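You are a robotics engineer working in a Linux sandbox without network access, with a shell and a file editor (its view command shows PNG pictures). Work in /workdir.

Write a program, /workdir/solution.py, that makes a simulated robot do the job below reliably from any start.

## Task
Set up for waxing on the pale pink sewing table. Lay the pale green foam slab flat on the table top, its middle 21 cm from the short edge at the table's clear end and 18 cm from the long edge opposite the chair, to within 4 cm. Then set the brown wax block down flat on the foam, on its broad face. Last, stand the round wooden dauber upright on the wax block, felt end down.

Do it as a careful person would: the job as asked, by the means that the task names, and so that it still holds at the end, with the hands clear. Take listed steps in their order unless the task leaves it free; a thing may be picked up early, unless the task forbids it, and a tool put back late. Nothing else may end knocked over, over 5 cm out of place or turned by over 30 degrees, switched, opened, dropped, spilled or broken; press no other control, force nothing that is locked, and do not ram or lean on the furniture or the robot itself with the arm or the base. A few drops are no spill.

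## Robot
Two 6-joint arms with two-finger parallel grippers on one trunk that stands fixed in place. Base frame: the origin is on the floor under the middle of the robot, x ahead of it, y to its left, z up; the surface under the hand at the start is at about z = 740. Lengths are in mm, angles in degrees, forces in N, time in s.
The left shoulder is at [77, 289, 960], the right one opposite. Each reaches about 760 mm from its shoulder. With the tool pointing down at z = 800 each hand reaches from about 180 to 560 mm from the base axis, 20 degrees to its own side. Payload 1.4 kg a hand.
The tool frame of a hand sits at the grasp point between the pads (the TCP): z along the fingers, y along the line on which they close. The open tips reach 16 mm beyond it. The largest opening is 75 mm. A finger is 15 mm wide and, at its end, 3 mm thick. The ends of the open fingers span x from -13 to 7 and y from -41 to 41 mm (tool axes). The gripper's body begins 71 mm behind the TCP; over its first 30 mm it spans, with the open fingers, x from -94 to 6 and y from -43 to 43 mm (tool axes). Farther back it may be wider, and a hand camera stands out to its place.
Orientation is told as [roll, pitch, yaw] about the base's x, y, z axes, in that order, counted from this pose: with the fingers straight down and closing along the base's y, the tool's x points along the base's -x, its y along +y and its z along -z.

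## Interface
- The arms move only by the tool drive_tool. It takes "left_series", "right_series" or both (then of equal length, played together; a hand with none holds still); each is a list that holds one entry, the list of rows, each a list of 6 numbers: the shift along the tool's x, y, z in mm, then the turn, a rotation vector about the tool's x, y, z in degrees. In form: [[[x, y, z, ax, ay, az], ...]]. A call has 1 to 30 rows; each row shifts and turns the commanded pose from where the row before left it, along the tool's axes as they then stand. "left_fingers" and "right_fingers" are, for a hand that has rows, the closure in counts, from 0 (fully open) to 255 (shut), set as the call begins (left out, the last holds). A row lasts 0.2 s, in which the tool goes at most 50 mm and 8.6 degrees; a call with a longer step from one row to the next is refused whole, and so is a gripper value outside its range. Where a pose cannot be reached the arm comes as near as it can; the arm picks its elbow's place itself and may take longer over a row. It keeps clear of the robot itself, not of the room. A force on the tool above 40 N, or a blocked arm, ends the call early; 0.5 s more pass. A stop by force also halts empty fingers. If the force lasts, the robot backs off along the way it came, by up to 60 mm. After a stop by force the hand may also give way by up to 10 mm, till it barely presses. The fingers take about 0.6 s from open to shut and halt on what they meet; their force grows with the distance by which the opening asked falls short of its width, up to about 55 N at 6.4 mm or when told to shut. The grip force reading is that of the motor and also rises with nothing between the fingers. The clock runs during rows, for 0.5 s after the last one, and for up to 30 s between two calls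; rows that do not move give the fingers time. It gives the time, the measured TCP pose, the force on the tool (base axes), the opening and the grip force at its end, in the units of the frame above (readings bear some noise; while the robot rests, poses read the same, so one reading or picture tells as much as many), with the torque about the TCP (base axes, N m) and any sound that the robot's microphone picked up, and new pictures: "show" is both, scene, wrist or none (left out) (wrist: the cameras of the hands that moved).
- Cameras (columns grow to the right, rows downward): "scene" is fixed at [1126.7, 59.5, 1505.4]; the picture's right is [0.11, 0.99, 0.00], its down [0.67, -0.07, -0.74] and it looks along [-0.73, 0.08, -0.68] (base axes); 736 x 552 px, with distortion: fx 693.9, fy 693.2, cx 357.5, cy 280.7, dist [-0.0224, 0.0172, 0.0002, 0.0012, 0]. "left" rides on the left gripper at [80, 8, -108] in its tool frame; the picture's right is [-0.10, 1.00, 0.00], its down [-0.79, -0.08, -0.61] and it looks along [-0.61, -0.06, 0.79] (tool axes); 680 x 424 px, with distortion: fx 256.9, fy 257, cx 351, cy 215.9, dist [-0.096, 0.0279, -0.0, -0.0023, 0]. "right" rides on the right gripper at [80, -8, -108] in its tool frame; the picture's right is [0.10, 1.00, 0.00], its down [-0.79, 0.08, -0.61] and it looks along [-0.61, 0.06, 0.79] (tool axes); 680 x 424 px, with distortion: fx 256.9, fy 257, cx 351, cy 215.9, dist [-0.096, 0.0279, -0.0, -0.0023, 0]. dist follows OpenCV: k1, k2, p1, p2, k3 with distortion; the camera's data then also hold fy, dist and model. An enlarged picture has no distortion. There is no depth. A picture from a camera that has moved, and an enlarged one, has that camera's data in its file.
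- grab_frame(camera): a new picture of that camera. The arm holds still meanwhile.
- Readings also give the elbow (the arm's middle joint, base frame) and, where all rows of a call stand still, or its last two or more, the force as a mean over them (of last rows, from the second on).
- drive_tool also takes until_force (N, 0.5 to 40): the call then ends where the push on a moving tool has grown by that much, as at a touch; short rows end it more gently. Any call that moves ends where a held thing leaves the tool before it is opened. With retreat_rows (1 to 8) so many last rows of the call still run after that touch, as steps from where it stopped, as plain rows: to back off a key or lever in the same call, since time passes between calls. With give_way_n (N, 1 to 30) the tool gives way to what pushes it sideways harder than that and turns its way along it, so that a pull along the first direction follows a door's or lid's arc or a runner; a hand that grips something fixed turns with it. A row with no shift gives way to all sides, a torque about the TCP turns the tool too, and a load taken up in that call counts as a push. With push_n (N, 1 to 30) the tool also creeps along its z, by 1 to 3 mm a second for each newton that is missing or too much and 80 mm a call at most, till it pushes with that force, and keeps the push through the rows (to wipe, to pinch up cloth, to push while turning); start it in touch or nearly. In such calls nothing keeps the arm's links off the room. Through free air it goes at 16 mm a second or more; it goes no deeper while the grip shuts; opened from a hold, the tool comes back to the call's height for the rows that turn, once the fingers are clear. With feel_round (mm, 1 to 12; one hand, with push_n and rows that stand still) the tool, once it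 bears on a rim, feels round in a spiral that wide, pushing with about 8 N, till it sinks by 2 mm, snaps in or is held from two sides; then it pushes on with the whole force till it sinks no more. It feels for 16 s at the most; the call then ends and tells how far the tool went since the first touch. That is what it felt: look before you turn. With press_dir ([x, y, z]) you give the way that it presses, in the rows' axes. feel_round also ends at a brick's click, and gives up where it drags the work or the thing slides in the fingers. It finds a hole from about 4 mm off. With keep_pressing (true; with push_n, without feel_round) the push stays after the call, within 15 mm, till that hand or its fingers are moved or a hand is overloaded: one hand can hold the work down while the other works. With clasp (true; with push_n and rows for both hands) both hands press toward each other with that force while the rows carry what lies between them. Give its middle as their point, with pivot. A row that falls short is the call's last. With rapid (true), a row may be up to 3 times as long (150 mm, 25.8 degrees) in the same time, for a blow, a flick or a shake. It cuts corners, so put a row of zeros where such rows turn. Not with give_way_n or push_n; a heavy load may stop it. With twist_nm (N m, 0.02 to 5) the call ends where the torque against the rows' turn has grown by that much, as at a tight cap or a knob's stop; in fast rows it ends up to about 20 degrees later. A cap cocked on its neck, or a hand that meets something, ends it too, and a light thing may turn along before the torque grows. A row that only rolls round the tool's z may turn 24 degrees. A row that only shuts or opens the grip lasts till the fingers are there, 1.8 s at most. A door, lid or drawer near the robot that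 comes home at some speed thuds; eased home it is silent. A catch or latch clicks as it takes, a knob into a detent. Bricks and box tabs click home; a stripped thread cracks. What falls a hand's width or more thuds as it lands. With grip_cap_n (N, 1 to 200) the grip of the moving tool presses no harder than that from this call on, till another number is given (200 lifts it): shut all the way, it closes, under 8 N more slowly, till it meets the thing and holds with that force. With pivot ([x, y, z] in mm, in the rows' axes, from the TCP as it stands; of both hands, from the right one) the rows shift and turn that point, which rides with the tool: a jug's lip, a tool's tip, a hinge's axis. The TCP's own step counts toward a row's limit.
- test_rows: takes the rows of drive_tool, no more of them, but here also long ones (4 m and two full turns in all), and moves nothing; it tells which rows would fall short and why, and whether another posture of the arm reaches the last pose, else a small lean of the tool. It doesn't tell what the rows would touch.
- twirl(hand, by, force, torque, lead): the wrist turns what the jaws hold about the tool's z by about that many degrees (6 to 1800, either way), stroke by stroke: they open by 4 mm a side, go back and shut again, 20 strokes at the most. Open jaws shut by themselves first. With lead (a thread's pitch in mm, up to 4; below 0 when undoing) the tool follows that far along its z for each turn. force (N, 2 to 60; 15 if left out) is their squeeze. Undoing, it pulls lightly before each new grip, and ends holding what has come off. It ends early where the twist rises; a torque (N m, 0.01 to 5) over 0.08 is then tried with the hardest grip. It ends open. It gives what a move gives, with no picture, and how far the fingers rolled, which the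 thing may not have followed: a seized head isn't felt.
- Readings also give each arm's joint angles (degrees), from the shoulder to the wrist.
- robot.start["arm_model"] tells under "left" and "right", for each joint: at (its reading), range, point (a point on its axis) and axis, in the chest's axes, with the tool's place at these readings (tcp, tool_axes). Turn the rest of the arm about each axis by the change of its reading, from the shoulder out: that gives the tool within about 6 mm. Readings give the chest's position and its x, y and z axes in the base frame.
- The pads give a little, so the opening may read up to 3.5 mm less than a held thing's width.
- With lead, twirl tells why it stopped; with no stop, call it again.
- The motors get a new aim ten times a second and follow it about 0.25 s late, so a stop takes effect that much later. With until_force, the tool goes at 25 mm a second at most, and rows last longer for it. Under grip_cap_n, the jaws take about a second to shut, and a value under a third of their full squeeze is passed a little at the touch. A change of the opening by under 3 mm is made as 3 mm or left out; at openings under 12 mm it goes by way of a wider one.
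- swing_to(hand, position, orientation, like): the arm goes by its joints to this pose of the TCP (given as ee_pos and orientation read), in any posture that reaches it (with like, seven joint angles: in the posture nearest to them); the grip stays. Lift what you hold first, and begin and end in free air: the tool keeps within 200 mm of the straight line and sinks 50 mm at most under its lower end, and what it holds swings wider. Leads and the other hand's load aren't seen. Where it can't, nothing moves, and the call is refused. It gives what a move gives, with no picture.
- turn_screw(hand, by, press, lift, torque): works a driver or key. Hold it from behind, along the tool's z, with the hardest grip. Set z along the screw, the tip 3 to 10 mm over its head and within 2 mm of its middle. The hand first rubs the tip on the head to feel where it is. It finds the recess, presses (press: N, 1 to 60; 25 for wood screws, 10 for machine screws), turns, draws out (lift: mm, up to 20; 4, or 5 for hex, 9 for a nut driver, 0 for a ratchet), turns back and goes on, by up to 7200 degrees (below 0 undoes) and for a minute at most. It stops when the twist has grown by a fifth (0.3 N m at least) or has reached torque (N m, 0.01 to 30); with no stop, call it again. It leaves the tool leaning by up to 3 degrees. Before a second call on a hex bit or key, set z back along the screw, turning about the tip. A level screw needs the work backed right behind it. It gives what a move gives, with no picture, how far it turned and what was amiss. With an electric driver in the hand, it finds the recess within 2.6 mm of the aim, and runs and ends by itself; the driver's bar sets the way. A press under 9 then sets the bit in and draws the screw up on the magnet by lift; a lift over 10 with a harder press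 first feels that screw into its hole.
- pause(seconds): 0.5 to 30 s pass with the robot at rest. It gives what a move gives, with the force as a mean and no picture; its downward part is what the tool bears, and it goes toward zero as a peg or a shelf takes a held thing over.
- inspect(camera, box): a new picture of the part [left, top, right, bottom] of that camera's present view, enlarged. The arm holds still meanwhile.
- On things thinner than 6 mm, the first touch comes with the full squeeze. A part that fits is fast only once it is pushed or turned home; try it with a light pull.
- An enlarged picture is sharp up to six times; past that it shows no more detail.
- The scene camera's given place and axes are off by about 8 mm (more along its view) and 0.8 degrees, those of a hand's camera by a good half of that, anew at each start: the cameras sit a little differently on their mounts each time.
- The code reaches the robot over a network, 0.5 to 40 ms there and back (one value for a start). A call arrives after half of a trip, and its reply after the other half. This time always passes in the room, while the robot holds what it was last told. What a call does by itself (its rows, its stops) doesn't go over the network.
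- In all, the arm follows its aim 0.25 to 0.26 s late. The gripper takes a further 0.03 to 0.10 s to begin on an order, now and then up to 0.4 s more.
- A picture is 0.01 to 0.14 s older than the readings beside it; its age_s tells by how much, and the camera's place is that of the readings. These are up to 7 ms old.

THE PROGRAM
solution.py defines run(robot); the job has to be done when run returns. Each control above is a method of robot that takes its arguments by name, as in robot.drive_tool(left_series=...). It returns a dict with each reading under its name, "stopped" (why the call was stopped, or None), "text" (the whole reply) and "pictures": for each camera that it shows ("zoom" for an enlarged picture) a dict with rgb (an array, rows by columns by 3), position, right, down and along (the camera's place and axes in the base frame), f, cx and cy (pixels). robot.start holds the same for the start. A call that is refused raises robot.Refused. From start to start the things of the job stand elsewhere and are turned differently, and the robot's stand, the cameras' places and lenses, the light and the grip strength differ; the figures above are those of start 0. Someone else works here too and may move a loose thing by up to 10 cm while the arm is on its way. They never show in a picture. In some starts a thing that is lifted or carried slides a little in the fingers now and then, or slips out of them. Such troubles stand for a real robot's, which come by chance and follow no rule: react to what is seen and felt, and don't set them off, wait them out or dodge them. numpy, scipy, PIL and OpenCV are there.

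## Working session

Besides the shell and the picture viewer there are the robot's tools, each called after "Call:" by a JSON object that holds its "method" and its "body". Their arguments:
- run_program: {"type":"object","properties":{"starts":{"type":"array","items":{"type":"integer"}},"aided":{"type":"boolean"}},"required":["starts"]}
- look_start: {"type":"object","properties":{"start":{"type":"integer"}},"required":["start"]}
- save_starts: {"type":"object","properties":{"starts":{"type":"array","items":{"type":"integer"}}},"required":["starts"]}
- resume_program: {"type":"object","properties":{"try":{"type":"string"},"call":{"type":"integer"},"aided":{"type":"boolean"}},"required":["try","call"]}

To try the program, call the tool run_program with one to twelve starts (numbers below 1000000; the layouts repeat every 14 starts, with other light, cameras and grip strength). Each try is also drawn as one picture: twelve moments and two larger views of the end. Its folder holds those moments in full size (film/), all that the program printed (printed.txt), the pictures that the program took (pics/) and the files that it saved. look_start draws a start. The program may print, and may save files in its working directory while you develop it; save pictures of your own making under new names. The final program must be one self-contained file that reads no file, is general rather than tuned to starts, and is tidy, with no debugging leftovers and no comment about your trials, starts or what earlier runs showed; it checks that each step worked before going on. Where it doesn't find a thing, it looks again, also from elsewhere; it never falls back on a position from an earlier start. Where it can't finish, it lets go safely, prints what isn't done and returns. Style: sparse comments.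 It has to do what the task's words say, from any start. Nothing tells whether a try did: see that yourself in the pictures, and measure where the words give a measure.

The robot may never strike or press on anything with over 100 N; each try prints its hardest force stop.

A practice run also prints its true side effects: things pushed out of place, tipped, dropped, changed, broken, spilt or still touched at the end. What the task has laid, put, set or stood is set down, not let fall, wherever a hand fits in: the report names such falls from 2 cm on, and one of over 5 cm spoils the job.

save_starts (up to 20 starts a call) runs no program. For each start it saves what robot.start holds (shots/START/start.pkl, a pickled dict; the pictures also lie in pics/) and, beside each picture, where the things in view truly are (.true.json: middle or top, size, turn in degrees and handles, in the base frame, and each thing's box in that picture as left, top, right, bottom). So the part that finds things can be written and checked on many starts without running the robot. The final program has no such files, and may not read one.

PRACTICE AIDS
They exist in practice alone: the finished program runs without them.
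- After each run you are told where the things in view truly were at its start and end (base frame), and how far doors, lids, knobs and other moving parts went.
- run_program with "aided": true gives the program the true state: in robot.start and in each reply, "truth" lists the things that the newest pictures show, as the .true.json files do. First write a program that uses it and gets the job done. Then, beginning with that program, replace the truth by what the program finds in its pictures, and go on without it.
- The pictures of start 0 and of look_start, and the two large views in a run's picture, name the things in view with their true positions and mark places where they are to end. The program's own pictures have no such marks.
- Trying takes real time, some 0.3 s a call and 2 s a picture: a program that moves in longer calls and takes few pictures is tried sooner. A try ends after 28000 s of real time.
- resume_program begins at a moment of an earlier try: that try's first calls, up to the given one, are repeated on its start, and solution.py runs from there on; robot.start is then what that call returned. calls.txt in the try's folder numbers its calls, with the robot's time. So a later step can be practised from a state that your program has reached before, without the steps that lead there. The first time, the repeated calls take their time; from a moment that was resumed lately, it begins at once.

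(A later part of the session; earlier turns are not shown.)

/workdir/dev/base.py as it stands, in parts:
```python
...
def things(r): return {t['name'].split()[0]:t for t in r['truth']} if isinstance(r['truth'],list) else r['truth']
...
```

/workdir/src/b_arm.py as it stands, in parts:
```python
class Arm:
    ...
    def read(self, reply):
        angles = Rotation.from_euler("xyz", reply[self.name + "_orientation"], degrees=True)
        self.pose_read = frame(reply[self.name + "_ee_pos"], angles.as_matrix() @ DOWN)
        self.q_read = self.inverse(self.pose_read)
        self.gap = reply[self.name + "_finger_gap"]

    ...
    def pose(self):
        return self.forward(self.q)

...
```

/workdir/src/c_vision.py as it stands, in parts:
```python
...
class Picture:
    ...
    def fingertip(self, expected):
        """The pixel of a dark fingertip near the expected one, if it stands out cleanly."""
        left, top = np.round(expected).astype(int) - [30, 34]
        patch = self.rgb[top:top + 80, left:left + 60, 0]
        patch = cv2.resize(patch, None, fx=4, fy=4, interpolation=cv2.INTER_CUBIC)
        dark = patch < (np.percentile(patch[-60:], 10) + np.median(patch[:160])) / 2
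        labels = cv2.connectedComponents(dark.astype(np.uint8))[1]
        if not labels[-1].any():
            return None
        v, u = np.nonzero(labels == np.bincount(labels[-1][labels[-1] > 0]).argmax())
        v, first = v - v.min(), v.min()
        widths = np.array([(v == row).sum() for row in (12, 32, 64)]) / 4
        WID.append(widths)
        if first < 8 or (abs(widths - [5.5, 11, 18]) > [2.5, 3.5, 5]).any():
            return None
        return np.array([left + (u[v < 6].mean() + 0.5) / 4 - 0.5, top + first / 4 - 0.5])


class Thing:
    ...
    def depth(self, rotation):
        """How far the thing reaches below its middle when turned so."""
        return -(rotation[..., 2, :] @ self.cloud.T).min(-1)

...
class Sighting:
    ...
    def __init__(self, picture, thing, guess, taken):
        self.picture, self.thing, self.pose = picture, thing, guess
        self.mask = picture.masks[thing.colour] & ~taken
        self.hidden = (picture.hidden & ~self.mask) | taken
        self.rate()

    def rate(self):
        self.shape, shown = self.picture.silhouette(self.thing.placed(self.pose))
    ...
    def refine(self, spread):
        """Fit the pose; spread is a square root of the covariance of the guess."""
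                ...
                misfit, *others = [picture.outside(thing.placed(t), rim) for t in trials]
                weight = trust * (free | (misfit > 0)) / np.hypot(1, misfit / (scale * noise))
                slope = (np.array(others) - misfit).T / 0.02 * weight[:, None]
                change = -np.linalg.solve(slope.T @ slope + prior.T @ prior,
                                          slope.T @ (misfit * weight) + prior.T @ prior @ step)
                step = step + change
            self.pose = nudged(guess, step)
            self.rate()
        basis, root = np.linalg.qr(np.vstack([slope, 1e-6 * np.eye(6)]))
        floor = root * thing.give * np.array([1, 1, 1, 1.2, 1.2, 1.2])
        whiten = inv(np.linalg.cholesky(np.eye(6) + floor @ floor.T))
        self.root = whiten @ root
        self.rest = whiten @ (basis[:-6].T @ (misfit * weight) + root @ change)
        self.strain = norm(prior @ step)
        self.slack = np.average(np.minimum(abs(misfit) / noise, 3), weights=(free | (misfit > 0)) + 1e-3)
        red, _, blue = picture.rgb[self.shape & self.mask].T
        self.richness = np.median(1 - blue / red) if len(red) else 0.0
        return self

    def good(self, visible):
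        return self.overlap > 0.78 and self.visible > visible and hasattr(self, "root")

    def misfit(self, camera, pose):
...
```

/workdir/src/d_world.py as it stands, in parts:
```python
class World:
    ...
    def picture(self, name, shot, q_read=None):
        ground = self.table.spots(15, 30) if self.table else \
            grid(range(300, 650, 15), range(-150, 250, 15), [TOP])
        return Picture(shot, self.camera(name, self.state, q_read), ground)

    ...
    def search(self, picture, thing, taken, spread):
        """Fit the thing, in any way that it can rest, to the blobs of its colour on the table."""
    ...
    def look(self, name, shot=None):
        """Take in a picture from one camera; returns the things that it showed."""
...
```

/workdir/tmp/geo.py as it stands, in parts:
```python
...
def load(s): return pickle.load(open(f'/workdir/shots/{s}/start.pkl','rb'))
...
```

```bash
cd /workdir; cat src/d_world.py; cat tmp/t1.py tmp/t2.py tmp/dbg.py
```

```text
class World:
    """One Kalman filter over the cameras' errors, the joints' errors and the things' poses."""

    JOINT_ERROR = [1.0, 2.0, 2.0, 2.5, 1.6, 3.5]
    MOUNT_ERROR = [4.5, 4.5, 5.5, 0.5, 0.5, 0.5]
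    BACKLASH = 0.17
    TIP = np.array([5.0, 39.7, 16.0])

    def __init__(self, robot, arms, things):
        self.robot, self.arms, self.things = robot, arms, things
        blocks = {"scene": [12.0] * 3 + [0.7] * 3}
        for name in arms:
            blocks[name, "joints"] = self.JOINT_ERROR
            blocks[name, "backlash"] = [self.BACKLASH] * 6
            blocks[name, "mount"] = self.MOUNT_ERROR
        blocks.update({thing: [1.0] * 6 for thing in things})
        self.part = {key: slice(6 * i, 6 * i + 6) for i, key in enumerate(blocks)}
        self.cov = np.diag(np.concatenate(list(blocks.values())) ** 2)
        self.state = np.zeros(len(self.cov))
        self.scene = camera_pose(robot.start["pictures"]["scene"])
        self.last_q = {name: arm.q_read for name, arm in arms.items()}
        self.tips_seen = dict.fromkeys(product(arms, (-1, 1)), 0)
        self.table = None
        self.shots = []
        self.held = self.holder = self.in_hand = None
        for name, arm in arms.items():
            joints, truth = self.part[name, "joints"], arm.pose
            self.accept(self.solve(lambda s: offset(arm.forward(arm.q_read + s[joints]), truth)[:3] / 6,
                                   [(name, "joints")]))

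    def camera(self, name, state, q_read=None):
        if name == "scene":
            return nudged(self.scene, state[self.part["scene"]])
        arm = self.arms[name]
        q = (arm.q_read if q_read is None else q_read) + self.joint_error(name, state)
        return arm.forward(q) @ nudged(arm.mount, state[self.part[name, "mount"]])

    def joint_error(self, name, state):
        return state[self.part[name, "joints"]] + state[self.part[name, "backlash"]]

    @staticmethod
    def camera_keys(name):
        return ["scene"] if name == "scene" else [(name, k) for k in ("joints", "backlash", "mount")]

    def slope(self, function, state, keys):
        value = function(state)
        slope = np.zeros((len(value), len(state)))
        for i in np.r_[tuple(self.part[key] for key in keys)]:
            trial = state.copy()
            trial[i] += 0.01
            slope[:, i] = (function(trial) - value) / 0.01
        return value, slope

    def solve(self, misfit, keys):
        """An iterated Kalman update: the new state and covariance, and how surprising it was."""
        state = self.state
        for _ in range(3):
            value, slope = self.slope(misfit, state, keys)
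            news = slope @ (state - self.state) - value
            weight = inv(slope @ self.cov @ slope.T + np.eye(len(value)))
            gain = self.cov @ slope.T @ weight
            state = self.state + gain @ news
        cov = self.cov - gain @ slope @ self.cov
        return state, (cov + cov.T) / 2, news @ weight @ news

    def accept(self, update):
        self.state, self.cov, _ = update
        for thing in self.things:
            if thing.pose is not None:
                thing.pose = nudged(thing.pose, self.state[self.part[thing]])
            self.state[self.part[thing]] = 0
        for name, arm in self.arms.items():
            arm.error = self.joint_error(name, self.state)

    def reset(self, thing, pose, spread):
        part = self.part[thing]
        self.cov[part, :] = self.cov[:, part] = 0
        self.cov[part, part] = np.diag(np.square(spread))
        thing.pose = pose

    def age_backlash(self, name):
        """What was learnt of a joint's backlash fades as that joint moves."""
        q, part = self.arms[name].q_read, self.part[name, "backlash"]
        keep = np.exp(-abs(q - self.last_q[name]).max() / 30)
        self.last_q[name] = q
        self.state[part] *= keep
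        self.cov[part, :] *= keep
        self.cov[:, part] *= keep
        self.cov[part, part] += (1 - keep ** 2) * self.BACKLASH ** 2 * np.eye(6)

    def picture(self, name, shot, q_read=None):
        ground = self.table.spots(15, 30) if self.table else \
            grid(range(300, 650, 15), range(-150, 250, 15), [TOP])
        return Picture(shot, self.camera(name, self.state, q_read), ground)

    def remember(self, name, shot):
        self.shots.append((name, shot, self.arms[name].q_read if name in self.arms else None))

    def locate_table(self):
        self.table = Table([self.picture(*shot) for shot in self.shots])

    def see_fingertips(self, name, picture):
        arm, part = self.arms[name], self.part[name, "mount"]
        for side in (-1, 1):
            tip = self.TIP * [1, side, 1] + side * Y * (arm.gap - OPEN) / 2

            def pixel(state):
                local = carry(inv(nudged(arm.mount, state[part])), tip)[0]
                return picture.centre + picture.f * local[:2] / local[2]

            seen = picture.fingertip(pixel(self.state)) if self.tips_seen[name, side] < 4 else None
            if seen is not None:
                update = self.solve(lambda s: (pixel(s) - seen) / 1.0, [(name, "mount")])
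                if update[2] < 14:
                    self.accept(update)
                    self.tips_seen[name, side] += 1

    def level_under(self, thing, point):
        """The height of what would bear the thing at this point."""
        below = self.things[:self.things.index(thing)]
        return max([TOP] + [b.middle[2] + b.size[2] / 2 for b in below
                            if b.pose is not None and b is not self.held and b.covers(point)])

    def search(self, picture, thing, taken, spread):
        """Fit the thing, in any way that it can rest, to the blobs of its colour on the table."""
        mask = (picture.masks[thing.colour] & ~taken).astype(np.uint8)
        _, _, stats, middles = cv2.connectedComponentsWithStats(mask)
        eye, guesses = picture.camera[:3, 3], []
        levels = {TOP} | {self.level_under(thing, b.middle) for b in self.things if b.pose is not None}
        for area, ray in zip(stats[1:, cv2.CC_STAT_AREA], picture.rays(middles[1:])):
            for level, rotation in product(levels, thing.stances):
                depth = (level + thing.depth(rotation) - eye[2]) / min(ray[2], -1e-3)
                point = eye + depth * ray
                share = area * (depth / picture.f) ** 2 / norm(ray) / thing.size.prod() ** (2 / 3)
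                if (depth > 50 and 0.2 < share < 4 and self.table.inset(point).min() > -40
                        and abs(self.level_under(thing, point) - level) < 5):
                    guesses.append(Sighting(picture, thing, frame(point, rotation), taken))
        guesses = sorted(guesses, key=lambda s: -s.overlap * min(s.visible, 0.7))[:6]
        return [guess.refine(spread) for guess in guesses if guess.overlap > 0.3]

    def sight(self, picture, thing, taken, doubt):
        if thing is self.held:
            tool = self.holder.pose
            axes = block_diag(tool[:3, :3], tool[:3, :3])
            sighting = Sighting(picture, thing, tool @ self.in_hand, taken)
            sighting.refine(axes * [6, 1, 6, 1.5, 8, 1.5])
            return sighting if sighting.good(0.3) else None
        spread = np.diag(np.hypot([60, 60, 4, 4, 4, 40], doubt))
        found = []
        if thing.pose is not None:
            found = [Sighting(picture, thing, thing.pose, taken).refine(spread)]
            if found[0].good(0.35) and found[0].overlap > 0.85 and found[0].strain < 3:
                return found[0]
        found = [s for s in found + self.search(picture, thing, taken, spread) if s.good(0.55)]
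        return max(found, key=lambda s: s.overlap - 0.01 * s.strain, default=None)

    def fuse(self, name, sighting):
        """Add a sighting to the filter; one that does not fit means that the thing has moved."""
        thing = sighting.thing
        keys = self.camera_keys(name) + [thing]

        def misfit(state):
            return sighting.misfit(self.camera(name, state), nudged(thing.pose, state[self.part[thing]]))

        if thing.pose is not None:
            update = self.solve(misfit, keys)
            if update[2] < 25:
                self.accept(update)
                return True
        if sighting.visible < 0.55:
            return False
        pose = self.camera(name, self.state) @ inv(sighting.picture.camera) @ sighting.pose
        stance = max(thing.stances, key=lambda s: (thing.like(pose, frame(Z, s))[2, :3] @ s[2]))
        twin = thing.like(pose, frame(Z, stance))
        rotation = aligning(twin[:3, :3] @ stance[2], Z) @ twin[:3, :3]
        level = self.level_under(thing, pose[:3, 3])
        firm = [0.5, 0.4, 0.4] if level == TOP else [1.5, 1.5, 1.5]
        self.reset(thing, frame(np.r_[pose[:2, 3], level + thing.depth(rotation)], rotation),
                   [100, 100, *firm, 40])
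        update = self.solve(misfit, keys)
        if update[2] > 14:
            self.reset(thing, pose, [100, 100, 8, 15, 15, 40])
            update = self.solve(misfit, keys)
        self.accept(update)
        return True

    def look(self, name, shot=None):
        """Take in a picture from one camera; returns the things that it showed."""
        shot = shot or self.robot.grab_frame(camera=name)["pictures"][name]
        arm = self.arms.get(name)
        if arm:
            self.age_backlash(name)
        picture = self.picture(name, shot)
        if arm:
            if not self.held:
                self.see_fingertips(name, picture)
            picture.camera = self.camera(name, self.state)
            fingers = [carry(arm.pose, finger_cloud(arm.gap, side)) for side in (-1, 1)]
            picture.hidden |= picture.silhouette(fingers)[0] & (picture.rgb[..., 1] < 0.6)
        picture.drop_edge_band(self.table)
        if self.held:
            self.held.pose = self.holder.pose @ self.in_hand
        slope = self.slope(lambda s: offset(self.camera(name, s), picture.camera), self.state,
                           self.camera_keys(name))[1]
        doubt = np.sqrt(np.diag(slope @ self.cov @ slope.T))
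        doubt[:3] += 3 * doubt[3:].max()

        shapes = {t: picture.silhouette(t.placed(t.pose))[0] for t in self.things if t.pose is not None}
        sightings = {}
        for thing in self.things[:0:-1] * 2 + self.things[:1]:
            taken = np.zeros(picture.valid.shape, np.uint8)
            for other, shape in shapes.items():
                if other is not thing and other.colour == "brown":
                    taken |= cv2.dilate(shape.astype(np.uint8), np.ones((5, 5)))
            taken = (taken > 0) & ~picture.masks["green"]
            sightings[thing] = self.sight(picture, thing, taken, doubt)
            if sightings[thing]:
                shapes[thing] = sightings[thing].shape
            elif thing is not self.held:
                shapes.pop(thing, None)
        seen = set()
        for thing in self.things:
            sighting = sightings[thing]
            if sighting and thing is self.held and arm is self.holder:
                self.in_hand = inv(sighting.picture.camera @ inv(self.camera(name, self.state))
                                   @ arm.pose) @ sighting.pose
                seen.add(thing)
            elif sighting and thing is not self.held and self.fuse(name, sighting):
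                thing.fresh = True
                seen.add(thing)
        return seen


import sys,pickle,time,json
exec(''.join(open(f'/workdir/src/{n}.py').read() for n in ('a_geometry','b_arm','c_vision','d_world')))
np.set_printoptions(precision=1,suppress=True,linewidth=200)
class RB: pass
def tr(truth):
    T={}
    for t in truth:
        if 'corners' in t:T['foam slab']=np.array(t['centre'])
        elif 'wax' in t['name']:T['wax block']=np.array(t['centre'])
        elif t['name']=='felt dauber':T['dauber']=np.array(t['centre'])
        elif 'table' in t['name']:T['goal']=np.array(t['top'])+[-104,-182,0]
    return T
def boot(start):
    rb=RB();rb.start=start;arms={n:Arm(rb,n) for n in('left','right')};th=make_things();w=World(rb,arms,th)
    w.remember('scene',start['pictures']['scene']);w.locate_table();return w
if __name__=='__main__':
  for s in map(int,sys.argv[1:]):
    t0=time.time();st=pickle.load(open(f'/workdir/shots/{s}/start.pkl','rb'));w=boot(st);t1=time.time()
    T=tr(sum([json.load(open(f'/workdir/shots/{s}/pics/000_{c}.true.json'))['things'] for c in('scene','left','right')],[]))
    g0=w.table.goal-T['goal'];f0=w.table.fit
    seen=[''.join(sorted(t.name[0] for t in w.look(c,st['pictures'][c]))) for c in('scene','left','right')];t2=time.time()
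    w.remember('left',st['pictures']['left']);w.remember('right',st['pictures']['right']);w.locate_table()
    print(s,seen,g0[:2],round(f0),(w.table.goal-T['goal'])[:2],round(w.table.fit),*[(t.middle-T[t.name]) if t.pose is not None and t.name in T else None for t in w.things],[int(t.tilt) for t in w.things if t.pose is not None],sum(w.tips_seen.values()),'%.1f %.1f'%(t1-t0,t2-t1))
import t1
from t1 import *
t1.WID=[]
np.set_printoptions(precision=2)
out=pickle.load(open('/workdir/tmp/cal3.pkl','rb')) if 0 else None
S={}
for s in (0,1,4,5,10,13):
    L=pickle.load(open(f'/workdir/runs/005_start{s}/log.pkl','rb'));w=boot(L[0]['r']);T=tr(L[0]['r']['truth'])
    f=World.fuse
    def fuse(name,sg):
        ok=f(w,name,sg);t=sg.thing
        if t.pose is not None and t.name in T:S.setdefault((t.name,name=='scene',bool(norm(t.middle-T[t.name])<40 and t.tilt<10)),[]).append([sg.overlap,sg.visible,sg.strain,sg.slack,sg.richness])
        return ok
    w.fuse=fuse
    for e in L:
        r=e['r']
        if 'left_ee_pos' not in r: continue
        for a in w.arms.values():a.read(r)
        for c in('scene','left','right'):
            if c in r['pictures']: w.look(c,r['pictures'][c])
    print(s,[t.middle-T[t.name] for t in w.things],[round(t.tilt) for t in w.things],[w.state[w.part[h,'mount']][:3] for h in w.arms],w.tips_seen.values())
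for k,v in sorted(S.items()): print(k,len(v));print(np.percentile(v,[0,5,50,95,100],axis=0).T)
print(np.percentile(t1.WID,[5,25,50,75,95],axis=0).T)
from t1 import *
TILES=[]
def overlay(s,label=''):
    p=s.picture;im=np.clip(p.rgb[...,::-1]*190,0,255).astype(np.uint8);hs=[p.hull(x) for x in s.thing.placed(s.pose)];A=np.vstack(hs);c=(A.min(0)+A.max(0))/2;r=min(max(np.ptp(A,axis=0))*.7+8,330);k=110/r
    M=np.array([[k,0,110-k*c[0]],[0,k,110-k*c[1]]]);t=cv2.warpAffine(im,M,(220,220))
    m=cv2.warpAffine(s.mask.astype(np.uint8),M,(220,220),flags=cv2.INTER_NEAREST);cv2.drawContours(t,cv2.findContours(m,cv2.RETR_LIST,cv2.CHAIN_APPROX_NONE)[0],-1,(255,128,0),1)
    hd=cv2.warpAffine(s.hidden.astype(np.uint8),M,(220,220),flags=cv2.INTER_NEAREST)>0;t[hd,0]=np.clip(t[hd,0].astype(int)+60,0,255)
    for h in hs: cv2.polylines(t,[np.clip((h*k+M[:,2])*16,-1e5,1e5).astype(np.int32)],True,(0,0,255),1,cv2.LINE_AA,4)
    cv2.putText(t,label,(2,12),0,.42,(0,0,200),1)
    cv2.putText(t,'o%.2f v%.2f s%.1f k%.2f t%d'%(s.overlap,s.visible,getattr(s,'strain',-1),getattr(s,'slack',-1),np.degrees(np.arccos(np.clip(s.pose[2,2],-1,1)))),(2,214),0,.42,(0,0,200),1)
    TILES.append(t)
def flush(cols=8):
    while len(TILES)%cols:TILES.append(np.zeros((220,220,3),np.uint8))
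    cv2.imwrite('/workdir/tmp/a.png',np.vstack([np.hstack(TILES[i:i+cols]) for i in range(0,min(len(TILES),cols*6),cols)]))
LAB=['']
def watch():
    f=World.fuse
    def fuse(self,name,s):
        overlay(s,LAB[0]+' '+name+' '+s.thing.name[:4]);return f(self,name,s)
    World.fuse=fuse
if __name__=='__main__':
    watch()
    for s in map(int,sys.argv[1:]):
        st=pickle.load(open(f'/workdir/shots/{s}/start.pkl','rb'));w=boot(st);LAB[0]=str(s)
        for c in('scene','left','right'): w.look(c,st['pictures'][c])
    flush()
```

```bash
cd /workdir; python3 - <<'E'
import re
p='src/c_vision.py';s=open(p).read()
s=s.replace("""        WID.append(widths)
        if first < 8 or (abs(widths - [5.5, 11, 18]) > [2.5, 3.5, 5]).any():""","""        if first < 8 or (abs(widths - [7.5, 12.5, 20.5]) > [2, 3, 5]).any():""")
s=s.replace("""        self.hidden = (picture.hidden & ~self.mask) | taken
        self.rate()
""","""        self.hidden = (picture.hidden & ~self.mask) | taken
        self.slack = self.strain = self.richness = np.inf
        self.rate()
""")
s=s.replace("""        return self.overlap > 0.78 and self.visible > visible and hasattr(self, "root")
""","""        return (self.overlap > 0.78 and self.visible > visible and self.slack < 1.1
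                and self.strain < 3.5 and (self.richness < 0.5 or not self.thing.round))

    @property
    def merit(self):
        up = self.pose[2, 2] if self.thing.round else abs(self.pose[2, 2])
        return self.overlap - 0.15 * self.slack - 0.01 * self.strain - 0.04 * (up < 0.9)
""")
open(p,'w').write(s)
p='src/d_world.py';s=open(p).read()
s=s.replace("""            if found[0].good(0.35) and found[0].overlap > 0.85 and found[0].strain < 3:
                return found[0]
        found = [s for s in found + self.search(picture, thing, taken, spread) if s.good(0.55)]
        return max(found, key=lambda s: s.overlap - 0.01 * s.strain, default=None)
""","""            if found[0].good(0.35) and found[0].merit > 0.8:
                return found[0]
        found = [s for s in found + self.search(picture, thing, taken, spread) if s.good(0.55)]
        return max(found, key=lambda s: s.merit, default=None)
""")
s=s.replace("""        if sighting.visible < 0.55:
            return False
""","""        if sighting.visible < (0.55 if thing.pose is None else 0.8) or sighting.merit < 0.72:
            return False
""")
s=s.replace("""        guesses = sorted(guesses, key=lambda s: -s.overlap * min(s.visible, 0.7))[:6]
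        return [guess.refine(spread) for guess in guesses if guess.overlap > 0.3]
""","""        guesses.sort(key=lambda s: -s.overlap * min(s.visible, 0.7))
        upright = [s for s in guesses if s.pose[2, 2] > 0.9]
        return [s.refine(spread) for s in upright[:3] + [s for s in guesses if s not in upright][:4]
                if s.overlap > 0.3]
""")
open(p,'w').write(s)
E
sed -i 's/^t1.WID=\[\]//; /t1.WID/d' tmp/t2.py; cd tmp; time python3 t2.py
```

```text
0 [array([-10.23,   3.69,  -0.46]), array([-10.24,   2.65,   0.56]), array([-10.53,   3.35,   0.05])] [1, 0, 0] [array([0.61, 3.53, 6.35]), array([-1.02, -4.07,  2.69])] dict_values([4, 4, 4, 4])
1 [array([-1.29, -8.93, -0.02]), array([-4.2 , -5.19,  0.17]), array([-6.36, -6.01, -0.24])] [0, 0, 0] [array([-1.66, -1.17,  3.93]), array([-0.52, -4.5 ,  3.64])] dict_values([4, 4, 4, 4])
4 [array([-4.36,  2.87, -0.14]), array([-5.29,  3.2 ,  0.13]), array([-5.39,  3.22,  0.02])] [0, 1, 0] [array([ 3.66,  4.2 , -8.99]), array([-0.14, -0.51, -4.03])] dict_values([4, 4, 4, 4])
5 [array([ 2.04, 14.79, -0.15]), array([ 0.77, 12.33,  0.33]), array([ 5.82, 14.06, -0.16])] [0, 0, 0] [array([-2.52, -0.32,  9.03]), array([ 0.46, -2.77, -0.38])] dict_values([4, 4, 4, 4])
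10 [array([ 8.49, 22.43, -0.25]), array([ 8.98, 14.88,  0.18]), array([13.36, 18.23,  0.01])] [1, 0, 0] [array([ 0.64,  5.12, -6.25]), array([-1.22, -2.97, -0.12])] dict_values([4, 4, 4, 4])
13 [array([ 4.74,  6.42, -0.09]), array([6.99, 4.49, 0.24]), array([ 7.01,  6.48, -0.1 ])] [0, 0, 0] [array([3.67, 2.02, 3.1 ]), array([ 5.79, -3.72, -4.85])] dict_values([4, 4, 3, 4])
('dauber', False, True) 125
[[0.78 0.85 0.91 0.95 0.96]
 [0.53 0.83 1.   1.   1.  ]
 [0.07 0.18 0.43 1.18 2.61]
 [0.11 0.17 0.25 0.43 0.6 ]
 [0.36 0.38 0.41 0.43 0.44]]
('dauber', True, True) 42
[[0.88 0.89 0.9  0.94 0.95]
 [1.   1.   1.   1.   1.  ]
 [0.1  0.11 0.62 1.05 1.1 ]
 [0.14 0.15 0.23 0.37 0.4 ]
 [0.4  0.4  0.41 0.42 0.42]]
('foam slab', False, True) 135
[[ 0.86  0.9   0.95  0.98  0.99]
 [ 0.4   0.56  0.92  1.    1.  ]
 [ 0.04  0.09  0.29  1.11  2.85]
 [ 0.22  0.25  0.39  0.63  0.96]
 [-0.09 -0.08 -0.07 -0.04 -0.03]]
('foam slab', True, True) 41
[[ 0.78  0.79  0.96  0.98  0.98]
 [ 1.    1.    1.    1.    1.  ]
 [ 0.09  0.11  0.3   2.13  2.14]
 [ 0.17  0.18  0.23  1.01  1.06]
 [-0.09 -0.09 -0.06 -0.04 -0.04]]
('wax block', False, True) 118
[[0.93 0.95 0.97 0.98 1.  ]
 [0.38 0.85 1.   1.   1.  ]
 [0.08 0.14 0.44 1.07 1.56]
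 [0.12 0.14 0.24 0.46 0.8 ]
 [0.34 0.37 0.56 0.65 0.67]]
('wax block', True, True) 42
[[0.94 0.95 0.97 0.98 0.98]
 [0.62 1.   1.   1.   1.  ]
 [0.12 0.14 0.24 0.55 1.07]
 [0.11 0.11 0.16 0.19 0.21]
 [0.53 0.56 0.61 0.64 0.66]]
real	0m55.954s
user	0m53.249s
sys	0m4.160s
```

```bash
cd /workdir/tmp; time python3 t1.py $(seq 0 27)
```

```text
0 ['dfw', 'fw', 'dfw'] [-6.1  4.3] 232 [-2.3  1.6] 309 [-3.1  2.1  0.1] [-2.8  1.5 -0. ] [-3.5  1.3 -0. ] [0, 0, 0] 3 2.9 1.1
1 ['dfw', 'dfw', 'dw'] [-34.4  -8.1] 290 [-2.1  1.3] 331 [-1.   1.6  0. ] [-0.5  1.4  0.1] [-0.3  1.8 -0.1] [0, 0, 0] 2 3.0 1.4
2 ['dfw', 'w', 'dw'] [-13.7   0.5] 205 [ 1.2 -2.6] 283 [ 2.1 -2.8  0. ] [ 1.  -0.7 -0.1] [ 0.5 -2.5  0.1] [0, 0, 0] 3 2.9 1.8
3 ['dfw', 'fw', 'dfw'] [34.  11.1] 190 [2.3 0.5] 273 [ 3.5 -2.3  0.1] [ 1.5  0.3 -0. ] [-0.7 -1.6 -0.1] [0, 0, 0] 3 3.1 1.2
4 ['dw', 'fw', 'dfw'] [-10.7  -9.5] 212 [0.7 3.6] 301 [ 4.1  7.3 -0. ] [ 1.4  4.2 -0. ] [2.7 4.7 0. ] [0, 0, 0] 3 2.9 1.3
5 ['dfw', 'fw', 'dfw'] [-14.8  30.4] 228 [-2.8 -1.6] 312 [ 3.1  1.4 -0.1] [ 1.8 -0.   0.1] [6.2 1.2 0. ] [0, 0, 0] 3 2.6 1.2
6 ['dfw', 'fw', 'dw'] [-41.7   1.5] 218 [-2.   0.1] 303 [2.1 1.  0.1] [-1.4  2.8 -0.1] [-0.4  1.4  0.1] [0, 0, 0] 4 2.5 1.1
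7 ['dfw', 'fw', 'dfw'] [-19.4 -17.1] 199 [4.6 2.9] 298 [7.7 6.9 0.1] [9.2 4.5 0.1] [ 8.2  5.9 -0.2] [0, 0, 0] 3 2.6 1.3
8 ['dfw', 'dfw', 'dfw'] [13.3 -5.5] 240 [ 4.9 -1.7] 284 [6.  0.1 0.1] [5.3 0.1 0. ] [ 4.2 -0.3 -0.1] [0, 0, 0] 3 2.6 0.7
9 ['dfw', 'dfw', 'dfw'] [1.3 4.5] 259 [ 4.6 -1.1] 304 [ 3.7  2.3 -0. ] [5.  1.7 0.2] [ 4.8  1.6 -0.1] [0, 0, 0] 3 2.9 1.1
10 ['dfw', 'dfw', 'dfw'] [-6.8 26.4] 261 [ 1.2 -1.6] 343 [7.2 5.4 0. ] [ 6.3 -0.3 -0. ] [10.3  1.4  0. ] [0, 0, 0] 2 2.9 1.5
11 ['dfw', 'dfw', 'd'] [-11.   -4.9] 262 [ 5.  -0.9] 258 [ 1.2 -0.8  0.1] [ 1.3 -1.4 -0. ] [ 0.8 -1.1 -0. ] [0, 0, 0] 2 2.9 1.2
12 ['dfw', 'dfw', 'dw'] [ 8.7 21.6] 271 [-3.1  0.3] 307 [ 0.8  0.7 -0. ] [-1.7  0.8  0.2] [-1.7  1.1 -0.1] [0, 0, 0] 4 3.0 1.9
13 ['dfw', 'fw', 'fw'] [ 17.9 -10.7] 239 [ 1.9 -2.7] 293 [ 2.1 -2.5  0. ] [ 3.3 -1.4 -0.1] [ 2.6 -1.7  0.1] [0, 0, 0] 2 3.0 1.3
14 ['dfw', 'dfw', 'dfw'] [ 19.  -17.9] 156 [-2.1  0.3] 295 [ 0.6 -0.1  0.1] [-2.5  1.3 -0.3] [-1.9  0.   0.1] [0, 0, 0] 4 3.0 1.3
15 ['dfw', 'dfw', 'dw'] [10.6 11. ] 197 [2.3 1.5] 328 [ 0.5 -1.1  0. ] [-0.5  1.2 -0. ] [-2.2  1.9  0. ] [0, 0, 0] 3 2.9 1.2
16 ['dfw', 'dfw', 'dw'] [-10.3 -10.4] 251 [-6.4 -5.1] 288 [-3.3 -0.8  0.1] [-4.4 -2.9 -0.1] [-4.1 -2.3  0. ] [0, 0, 0] 3 3.0 1.7
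17 ['dfw', 'dfw', 'dfw'] [25.4  0.1] 177 [ 6.  -0.9] 284 [ 4.6 -1.9  0.1] [ 4.3 -0.3 -0.2] [ 2.7 -1.3  0. ] [0, 0, 0] 3 2.9 1.2
18 ['dfw', 'fw', 'dw'] [-15.   -6.9] 210 [-3.  -2.9] 292 [-2.  -1.7  0. ] [-2.3 -1.1  0.1] [-2.5 -1.1 -0. ] [0, 0, 0] 3 2.8 1.0
19 ['dfw', 'fw', 'dw'] [-18.4 -20.1] 229 [-6.3 -5.4] 293 [-0.2 -2.8  0.1] [-2.  -2.9 -0.1] [ 1.2 -3.3  0. ] [0, 0, 0] 3 2.9 1.1
20 ['dfw', 'fw', 'dw'] [-17.8 -13.2] 195 [ 3.  -0.9] 279 [ 0.7 -9.7  4.8] [-5.4  1.   0.1] [-5.8 -3.1 -0.1] [4, 0, 0] 4 2.8 1.2
21 ['dfw', 'fw', 'dfw'] [167.6 149.3] 161 [0.9 0.3] 261 [-0.5  2.8  0. ] [ 2.5  3.  -0. ] [-0.6  2.3  0. ] [0, 0, 0] 3 2.9 1.2
22 ['dfw', 'fw', 'dw'] [-23.8  15.4] 214 [-3.4 -3.1] 283 [-3.   1.9  0. ] [-0.8  1.1  0.1] [-0.6  3.2 -0.1] [0, 0, 0] 2 3.0 0.8
23 ['dfw', 'fw', 'dfw'] [  0.2 -26.6] 213 [ 0.2 -2.6] 310 [ 3.5  6.2 -0. ] [4.6 1.7 0.1] [ 5.5  3.7 -0.1] [0, 0, 0] 3 2.6 1.1
24 ['dfw', 'dfw', 'dw'] [ -9.7 -10.5] 189 [-2.  -3.9] 263 [-1.7 -2.7 -0. ] [-1.3 -0.6 -0. ] [-1.8 -0.5  0.1] [0, 0, 0] 2 2.7 1.0
25 ['dfw', 'dfw', 'dfw'] [-19.8  13.4] 193 [0.7 1.6] 304 [1.1 2.8 0.1] [2.6 1.8 0. ] [ 2.8  2.8 -0.1] [0, 0, 0] 2 2.7 0.7
26 ['dfw', 'dfw', 'dfw'] [12.9  8.3] 201 [ 0.7 -2.4] 291 [3.8 1.  0. ] [ 2.4 -0.8  0.1] [ 2.6 -0.8 -0.1] [0, 0, 0] 3 2.8 0.8
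27 ['dw', 'fw', 'dw'] [22.  20.1] 208 [ 1.9 -2.7] 298 [ 8.3 -2.1  0. ] [ 0.4 -0.9  0.1] [-1.6 -1.2 -0.1] [0, 0, 0] 3 2.7 1.2
real	3m14.644s
user	3m17.585s
sys	0m5.154s
```

```bash
cd /workdir; ls tmp dev runs; python3 - <<'E'
import pickle
L=pickle.load(open('/workdir/runs/005_start10/log.pkl','rb'))
print(len(L));e=L[5];print(e.keys());r=e['r'];print(r.keys());print(r['truth']);print({k:v for k,v in list(r['pictures'].values())[0].items() if k!='rgb'})
E
sed -n 1,80p tmp/cal3.py 2>/dev/null
```

```text
dev:
base.py
e1.py
e2.py
e3.py
e4.py
vis0.py

runs:
002_start12
003_start2
004_start2
005_start0
005_start1
005_start10
005_start13
005_start4
005_start5
006_start6

tmp:
a.png
b.png
cal1.pkl
cal1.py
cal2.py
cal3.pkl
cal3.py
cal4.py
dbg.py
fric.py
geo.py
kin.py
mont.py
s0.png
s1.png
s2.png
shapes.pkl
sheet.py
t1.py
t2.py
tab.py
tips.py
41
dict_keys(['r', 'cmd', 'hand'])
dict_keys(['stopped', 'text', 'time', 'left_ee_pos', 'left_orientation', 'left_contact_force', 'left_wrist_torque', 'left_finger_gap', 'left_grip_force', 'left_joint angles', 'left_elbow', 'right_ee_pos', 'right_orientation', 'right_contact_force', 'right_wrist_torque', 'right_finger_gap', 'right_grip_force', 'right_joint angles', 'right_elbow', "right joints allow a turn about the tool's z of", 'chest position', 'chest axes', 'truth', 'pictures'])
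[{'name': 'foam block', 'centre': [673.0, 28.0, 751.0], 'corners': [[719.0, -81.0, 751.0], [719.0, 137.0, 750.0], [628.0, 137.0, 750.0], [628.0, -82.0, 751.0]], 'top_z': 761.0}, {'name': 'second sewing table top', 'top': [523.0, 297.0, 740.0], 'size': [500.0, 180.0], 'yaw': -135.0}, {'name': 'leather wax block', 'centre': [414.0, -31.0, 751.0], 'size': [70.0, 45.0, 22.0], 'yaw': 100.0, 'tilt': 0, 'foot_top_z': [740.0, 762.0]}, {'name': 'felt dauber', 'centre': [525.0, -200.0, 773.0], 'size': [38.0, 38.0, 66.0], 'yaw': -77.0, 'tilt': 0, 'foot_top_z': [740.0, 806.0]}]
import sys;sys.path.insert(0,'/workdir/dev')
from vis0 import *
np.set_printoptions(precision=2)
out,Z=pickle.load(open('tmp/cal1.pkl','rb'));SHP=pickle.load(open('tmp/shapes.pkl','rb'))
D=[]
for o in out:
    r=campose(o['v'],o['O'],o['T'],SHP);J=r.jac[:-6];o['x']=r.x;o['H']=J.T@J
    if o['c']=='scene': print(o['s'],r.x.round(1),end=';')
pickle.dump(out,open('tmp/cal3.pkl','wb'))Traceback (most recent call last):
  File "<stdin>", line 3, in <module>
IndexError: list index out of range
```

```bash
cd /workdir; python3 - <<'E'
p='src/c_vision.py';s=open(p).read()
s=s.replace("""        basis, root = np.linalg.qr(np.vstack([slope, 1e-6 * np.eye(6)]))
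        floor =""","""        # The outline may lie a little in or out all round; that must not count as depth.
        basis, root = np.linalg.qr(np.vstack([np.c_[weight, slope], np.diag([1 / 0.5] + [1e-6] * 6)]))
        basis, root = basis[:-7, 1:], root[1:, 1:]
        floor =""")
s=s.replace("basis[:-6].T @","basis.T @")
open(p,'w').write(s)
E
cd tmp; python3 - <<'E'
s=open('t2.py').read()
s=s.replace("    for e in L:","    trace=[]\n    for e in L:").replace("w.look(c,r['pictures'][c])","w.look(c,r['pictures'][c]);trace.append(c[0]+'%d,%d'%tuple((w.things[1].middle-T['wax block'])[:2]) if w.things[1].pose is not None else '-')")
s=s.replace("w.tips_seen.values())","[w.state[w.part[h,'joints']] for h in w.arms]);print(' '.join(trace))")
s=s.split("for k,v in sorted")[0]
open('t2.py','w').write(s)
E
time python3 t2.py
```

```text
0 [array([-10.07,   2.91,  -0.2 ]), array([-11.  ,   1.33,   0.28]), array([-10.21,   2.  ,  -0.06])] [0, 0, 0] [array([0.47, 3.55, 6.17]), array([-1.02, -4.04,  2.66])] [array([-0.03,  0.49,  0.56,  2.44,  0.44, -3.03]), array([ 0.58, -0.13,  0.82,  1.45,  0.53, -1.53])]
s5,3 l-2,-4 r-2,0 s-2,0 r-4,0 r-6,0 r-6,0 r-7,0 s-7,0 r-7,0 r-7,0 r-7,0 r-7,0 s-7,0 r-7,0 r-7,0 r-7,0 s-7,0 l-8,0 l-9,0 l-9,0 l-9,0 s-9,0 l-9,0 l-9,0 l-10,0 l-10,0 s-10,0 l-10,0 l-10,1 l-11,1
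1 [array([-1.4 , -9.03,  0.06]), array([-4.45, -5.51,  0.25]), array([-6.27, -6.49, -0.37])] [0, 0, 0] [array([-1.66, -1.3 ,  4.  ]), array([-0.5 , -4.3 ,  3.51])] [array([ 0.2 , -0.5 ,  0.72, -0.73, -0.99,  2.61]), array([-2.16,  0.82, -0.71,  3.03, -2.41,  2.26])]
s-25,-4 l0,0 r0,0 s0,0 r-3,2 r-4,1 r-6,1 r-6,1 s-6,1 r-7,0 r-7,0 r-6,0 r-7,0 s-7,0 r-7,0 r-7,1 r-7,1 s-7,1 l-6,0 l-6,-1 l-5,-1 l-5,-3 s-5,-3 l-5,-3 l-5,-3 l-4,-3 l-4,-4 s-4,-4 l-4,-4 l-4,-5 l-4,-5
4 [array([-3.97,  2.96, -0.02]), array([-4.88,  2.82,  0.15]), array([-4.46,  3.06, -0.14])] [0, 0, 0] [array([ 3.55,  4.12, -9.09]), array([-0.51, -0.47, -4.12])] [array([ 0.71,  0.31,  0.03,  0.95,  2.41, -3.53]), array([ 0.43,  0.21, -0.23,  1.36,  0.66,  1.98])]
s14,7 l4,0 r1,2 s1,3 r0,2 r0,2 r-1,1 r-2,0 s-2,1 r-2,0 r-2,0 r-3,0 r-2,0 s-3,0 r-2,0 r-2,0 r-2,0 s-2,0 l-3,0 l-3,1 l-3,0 l-4,1 s-4,1 l-4,1 l-4,1 l-4,2 l-4,2 s-4,2 l-4,2 l-4,2 l-4,2
5 [array([ 2.69, 12.98, -0.3 ]), array([ 1.53, 10.76,  0.38]), array([ 6.11, 12.23, -0.07])] [0, 0, 0] [array([-2.66,  0.11,  8.97]), array([ 0.32, -2.84, -0.24])] [array([-0.66,  0.47, -0.51,  1.14,  1.67, -2.29]), array([ 1.42, -1.05,  0.71, -2.72,  0.92,  5.48])]
s-2,24 l0,-1 r1,0 s2,0 r2,-1 r3,0 r3,0 r5,0 s5,0 r8,5 r7,4 r7,4 r7,4 s7,4 r7,5 r8,5 r8,5 s8,5 l7,5 l5,6 l5,7 l3,8 s3,8 l3,8 l2,9 l2,9 l2,10 s2,10 l1,10 l1,10 l1,10
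10 [array([ 7.62, 21.84, -0.12]), array([ 8.08, 14.04,  0.17]), array([12.82, 17.17, -0.14])] [0, 0, 0] [array([ 0.75,  5.02, -6.32]), array([-0.97, -2.97, -0.16])] [array([-1.5 ,  0.67, -0.25,  0.96,  1.43, -5.53]), array([ 1.88, -0.37, -0.05, -3.43,  0.3 ,  3.18])]
s-11,12 l3,3 r4,0 s4,0 r5,1 r10,4 r11,5 r12,6 s12,6 r13,7 r13,7 r12,8 r13,8 s12,8 r13,8 r12,8 r13,9 s13,9 l11,10 l11,11 l10,11 l9,12 s9,12 l8,13 l8,13 l8,13 l8,13 s8,13 l8,13 l8,14 l8,14
13 [array([4.87, 5.27, 0.06]), array([6.64, 3.3 , 0.33]), array([ 7.29,  4.78, -0.13])] [0, 0, 0] [array([3.64, 2.12, 3.06]), array([ 5.93, -3.53, -4.92])] [array([-1.01,  0.18,  0.47, -0.31,  0.21,  4.51]), array([ 0.8 , -0.43,  0.19, -1.85,  0.84,  1.02])]
s16,-3 l0,-4 r3,-2 s3,-2 r5,-3 r8,-2 r8,-2 r8,-1 s8,-1 r8,-1 r7,0 r8,0 r9,0 s9,0 r9,0 r9,0 r9,0 s9,0 l8,0 l7,1 l7,2 l7,2 s7,2 l6,2 l6,2 l6,2 l6,3 s6,3 l6,3 l6,3 l6,3
real	0m45.758s
user	0m46.303s
sys	0m2.920s
```

```bash
cd /workdir; cat tmp/cal4.py; time python3 tmp/cal4.py
```

```text
import sys;sys.path.insert(0,'/workdir/dev')
from vis0 import *
np.set_printoptions(precision=2)
out=[o for o in pickle.load(open('tmp/cal3.pkl','rb')) if o['c']!='scene']
def chain(k,q):
    R=np.eye(3);t=np.zeros(3);P=[];A=[]
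    for i in k.J:
        a=k.A[i]/np.linalg.norm(k.A[i]);P.append(R@k.P[i]+t);A.append(R@a)
        r=rot(a*(q[i]-k.at[i]));t=t+R@(k.P[i]-r@k.P[i]);R=R@r
    return np.array(P),np.array(A),R@k.tcp+t,R@k.R
G=sorted({(o['s'],o['c']) for o in out})
for o in out:
    k=Kin({'arm_model':o['arm'],'chest position':np.array([0,0,960.])},o['c']);P,A,p,R=chain(k,o['r'][o['c']+'_joint angles'])
    c=o['v'].p;o['Jq']=np.vstack([np.cross(A,c-P).T*np.pi/180,A.T]);o['Jm']=np.block([[R,np.zeros((3,3))],[np.zeros((3,3)),R]])
    o['Jt']=np.vstack([np.cross(A,p-P).T*np.pi/180,A.T]);o['p']=p
    M=[(1,(P[1]+P[2])/2,1.5),(2,(P[2]+P[3])/2,1.0),(3,P[4],.4),(4,P[5],.4),(5,p+R@[-44,0,-100],.7)]
    o['tau']=np.array([sum(A[j]@np.cross((x-P[j])/1000,[0,0,-9.81*m]) for i,x,m in M if i>=j) for j in range(6)])
def solve(useq,usesag,ps,sq=2.,persag=0):
    n=len(G)*18+12;H=np.zeros((n,n));g=np.zeros(n);sg=np.r_[np.tile(np.r_[[sq if useq else 1e-3]*6,[4]*3,[.5 if useq else 3]*3,[persag+1e-4]*6],len(G)),[1 if usesag else 1e-4]*12];H+=np.diag(sg**-2);rows=[]
    for o in out:
        i=G.index((o['s'],o['c']))*18;A=np.zeros((6,n));A[:,i:i+6]=o['Jq'];A[:,i+6:i+12]=o['Jm'];A[:,i+12:i+18]=o['Jq']*o['tau'];A[:,-12:-6]=o['Jq']*o['tau'];A[:,-6:]=o['Jq']*np.tanh(o['tau']*3)
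        C=np.linalg.inv(o['H']+np.diag(np.array([15,15,15,3,3,3.])**-2))*4+o['Jq']@o['Jq'].T*ps**2+np.diag([.3]*3+[.003]*3);W=np.linalg.inv(C);H+=A.T@W@A;g+=A.T@W@o['x'];rows.append((A,W))
    x=np.linalg.solve(H,g);E=np.array([o['x']-A@x for o,(A,W) in zip(out,rows)]);chi=np.array([e@W@e for e,(A,W) in zip(E,rows)])
    nll=chi.sum()+(x**2/sg**2).sum()-sum(np.linalg.slogdet(W)[1] for A,W in rows)+np.linalg.slogdet(H)[1]+2*np.log(sg).sum()
    good=np.array([len(o['O'])==3 for o in out]);print(useq,usesag,ps,sq,persag,'rms',np.sqrt((E[good]**2).mean(0)),'chi',chi.mean().round(1),'nll',nll.round(),'sag',x[-12:])
    return x,E
solve(0,0,.3);solve(1,0,.3);solve(1,1,.3);solve(1,1,.15);solve(1,1,.15,1.);solve(1,1,.15,2.,.05);x,E=solve(1,1,.07)
for i,gk in enumerate(G):
    t=np.array([o['Jt']@(x[i*18:i*18+6]+o['tau']*x[-12:-6]+np.tanh(o['tau']*3)*x[-6:]) for o in out if (o['s'],o['c'])==gk])
    print(gk,x[i*18:i*18+6],x[i*18+6:i*18+12],'tcp err',t.mean(0)[:3].round(1),t.std(0)[:3].round(1))
print(np.array([o['tau'] for o in out]).mean(0),np.array([o['tau'] for o in out]).std(0))
0 0 0.3 2.0 0 rms [2.32 3.93 3.51 0.86 1.14 0.41] chi 15.6 nll 2662.0 sag [0. 0. 0. 0. 0. 0. 0. 0. 0. 0. 0. 0.]
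1 0 0.3 2.0 0 rms [1.68 2.1  2.32 0.26 0.25 0.26] chi 3.9 nll 1273.0 sag [ 0.  0.  0.  0. -0.  0.  0. -0.  0.  0. -0.  0.]
1 1 0.3 2.0 0 rms [1.67 2.12 2.26 0.25 0.23 0.26] chi 3.9 nll 1285.0 sag [ 0.    0.02 -0.09  0.17 -0.16  0.    0.   -0.44  0.84  0.45 -0.47  0.01]
1 1 0.15 2.0 0 rms [1.82 2.14 2.27 0.26 0.26 0.27] chi 6.6 nll 1154.0 sag [ 0.    0.03 -0.12  0.03 -0.13  0.    0.   -0.53  0.93  0.69 -0.39  0.01]
1 1 0.15 1.0 0 rms [1.85 2.24 2.25 0.28 0.28 0.27] chi 6.8 nll 1264.0 sag [ 0.    0.03 -0.07  0.07 -0.16  0.01  0.   -0.68  0.9   0.55 -0.48  0.02]
1 1 0.15 2.0 0.05 rms [1.73 2.16 2.08 0.28 0.27 0.27] chi 6.1 nll 1117.0 sag [ 0.    0.02 -0.06  0.05 -0.11  0.    0.   -0.45  0.68  0.62 -0.32  0.01]
1 1 0.07 2.0 0 rms [1.98 2.27 2.29 0.28 0.3  0.28] chi 11.9 nll 1483.0 sag [ 0.    0.04 -0.14  0.03 -0.1   0.01  0.   -0.61  1.03  0.76 -0.3   0.02]
(0, 'left') [-0.27  1.81 -1.35  1.55  0.86 -3.47] [-0.58  4.21  7.43  0.36  0.18  0.05] tcp err [ 0.5  8.1 -7.7] [1.5 0.9 2.5]
(0, 'right') [-0.02  0.44 -0.8   0.83  0.79 -1.56] [-1.79 -5.91  6.88 -0.2   0.94  0.11] tcp err [-1.4 -4.6  0.1] [1.3 0.3 1.8]
(1, 'left') [-0.6  -0.43  1.16 -1.94 -1.09  2.73] [ 0.19 -2.73  2.49  0.05 -0.21 -0.08] tcp err [-1.   0.1 -1.2] [1.2 1.1 0.9]
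(1, 'right') [-1.55  1.42 -1.49  2.05 -2.3   1.59] [-3.52 -4.13  4.32 -0.4   0.47  0.22] tcp err [-4.3 -6.3 -4.9] [1.6 2.2 2.9]
(4, 'left') [ 0.8   0.4  -0.6   0.27  2.35 -3.55] [ 1.74  4.12 -5.18 -0.37  0.55  0.08] tcp err [-0.4  3.9 -0.3] [1.3 1.1 1.3]
(4, 'right') [-0.24  0.52 -0.95  1.05  0.39  1.26] [-0.5  -0.61 -1.63  0.45 -0.36  0.1 ] tcp err [-2.2 -4.1  0.3] [0.9 1.1 1. ]
(5, 'left') [ 0.77  0.79 -1.06  0.67  2.25 -2.42] [-2.88 -1.72  9.84 -0.01 -0.32  0.21] tcp err [-0.9  2.9 -0.9] [1.9 0.8 2.2]
(5, 'right') [ 0.46 -4.51  4.53 -4.63  0.69  4.99] [-1.07  0.    5.37 -0.14 -0.4   0.32] tcp err [-6.3  1.1 10.1] [2.3 2.4 3.3]
(10, 'left') [ 0.48  0.75 -0.44 -0.03  1.51 -4.89] [-0.71  5.12 -3.67  0.28  0.23  0.13] tcp err [ 1.   4.2 -2.2] [1.8 1.2 1.5]
(10, 'right') [ 1.02 -2.07  2.51 -4.35  0.32  3.92] [ 3.49 -3.79 -2.57  0.25 -0.78  0.32] tcp err [-0.7  8.9  3.8] [2.7 1.9 3.2]
(13, 'left') [-0.42  0.    0.76 -0.83  0.14  4.18] [ 3.16  0.1   2.54  0.07  0.17 -0.26] tcp err [-1.9  3.1 -3.6] [1.3 1.8 0.7]
(13, 'right') [ 0.58 -1.55  1.82 -2.75  0.52  1.22] [ 6.7  -4.38 -3.84  0.28 -0.16  0.22] tcp err [-1.7  2.8  3.6] [1.6 1.3 2. ]
[ 0.    8.83  5.58  0.75 -0.    0.  ] [0.   2.27 0.27 0.29 0.01 0.  ]
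real	0m0.670s
user	0m0.908s
sys	0m0.046s
```

```bash
cd /workdir; cat dev/e4.py; cat runs/006_start6/printed.txt | cut -c1-260 | head -60
```

```text
def run(robot):
    g=Rig(robot);log=[]
    def keep(r):log.append(r)
    g.go(left=([330,120,900],lean(0,0,0)),right=([330,-150,900],lean(0,0,0)))
    keep(robot.inspect(camera='left',box=[240,130,460,267]))
    g.go(left=([330,20,900],lean(0,0,0)),right=([330,-120,860],lean(90,40,80)),still=2)
    keep(robot.grab_frame(camera='right'))
    g.go(right=([330,-170,900],lean(90,55,85)),left=([330,20,980],lean(0,0,0)),still=2)
    keep(robot.grab_frame(camera='right'))
    g.go(right=([300,-330,960],lean(0,0,0)),left=([380,100,900],lean(0,0,0)),still=2)
    keep(zoom(g,[400,100,970],130))
    g.go(left=([380,100,900],lean(0,0,-90)),still=2)
    keep(zoom(g,[400,100,970],130))
    g.go(left=([380,100,900],lean(0,0,-90),255),still=4)
    keep(zoom(g,[400,100,970],130))
    pickle.dump(log,open('log.pkl','wb'))
 l t1.2 p [329.8 117.7 902.1] dp [-0.2 -2.3  2.1] dR [ 0.  -0.4  0.1] F [1.1, -1.0, 2.0] gap 75.0 0.0 
 r t1.2 p [ 331.2 -150.7  902.7] dp [ 1.2 -0.7  2.7] dR [ 0.4 -0.2  0. ] F [3.1, 1.4, 1.8] gap 75.0 0.2 
 l t4.8 p [330.1  21.7 902.9] dp [0.1 1.7 2.9] dR [-0.3 -0.6 -0.2] F [-4.3, 3.2, -1.5] gap 75.0 0.1 
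 r t4.8 p [ 330.4 -120.1  860.4] dp [ 0.4 -0.1  0.4] dR [-0.3 -0.3 -0.1] F [-1.6, -0.4, 0.2] gap 75.0 0.1 
 r t6.3 p [ 326.8 -170.5  893.7] dp [-3.2 -0.5 -6.3] dR [-0.6  0.9 -0.2] F [-1.0, 0.4, -2.8] gap 75.0 0.1 
 l t6.3 p [328.   19.7 982. ] dp [-2.  -0.3  2. ] dR [-0.5 -0.7 -0.2] F [-3.8, 3.6, -1.9] gap 75.0 0.1 
 r t10.2 p [ 296.6 -328.5  958.5] dp [-3.4  1.5 -1.5] dR [ 0.2 -0.3  0.5] F [-2.4, -0.6, -3.4] gap 75.0 0.1 
 l t10.2 p [379.7  97.8 904.6] dp [-0.3 -2.2  4.6] dR [-0.1 -0.6  0.2] F [0.9, -0.9, 1.7] gap 75.0 0.0 
 l t13.8 p [379.2 100.9 897.6] dp [-0.8  0.9 -2.4] dR [0.5 0.5 0.8] F [2.8, -2.6, -0.2] gap 75.0 0.0 
 l t15.7 p [379.1 101.  897.6] dp [-0.9  1.  -2.4] dR [0.6 0.5 0.8] F [2.6, -1.2, -1.5] gap 0.0 41.2 
```

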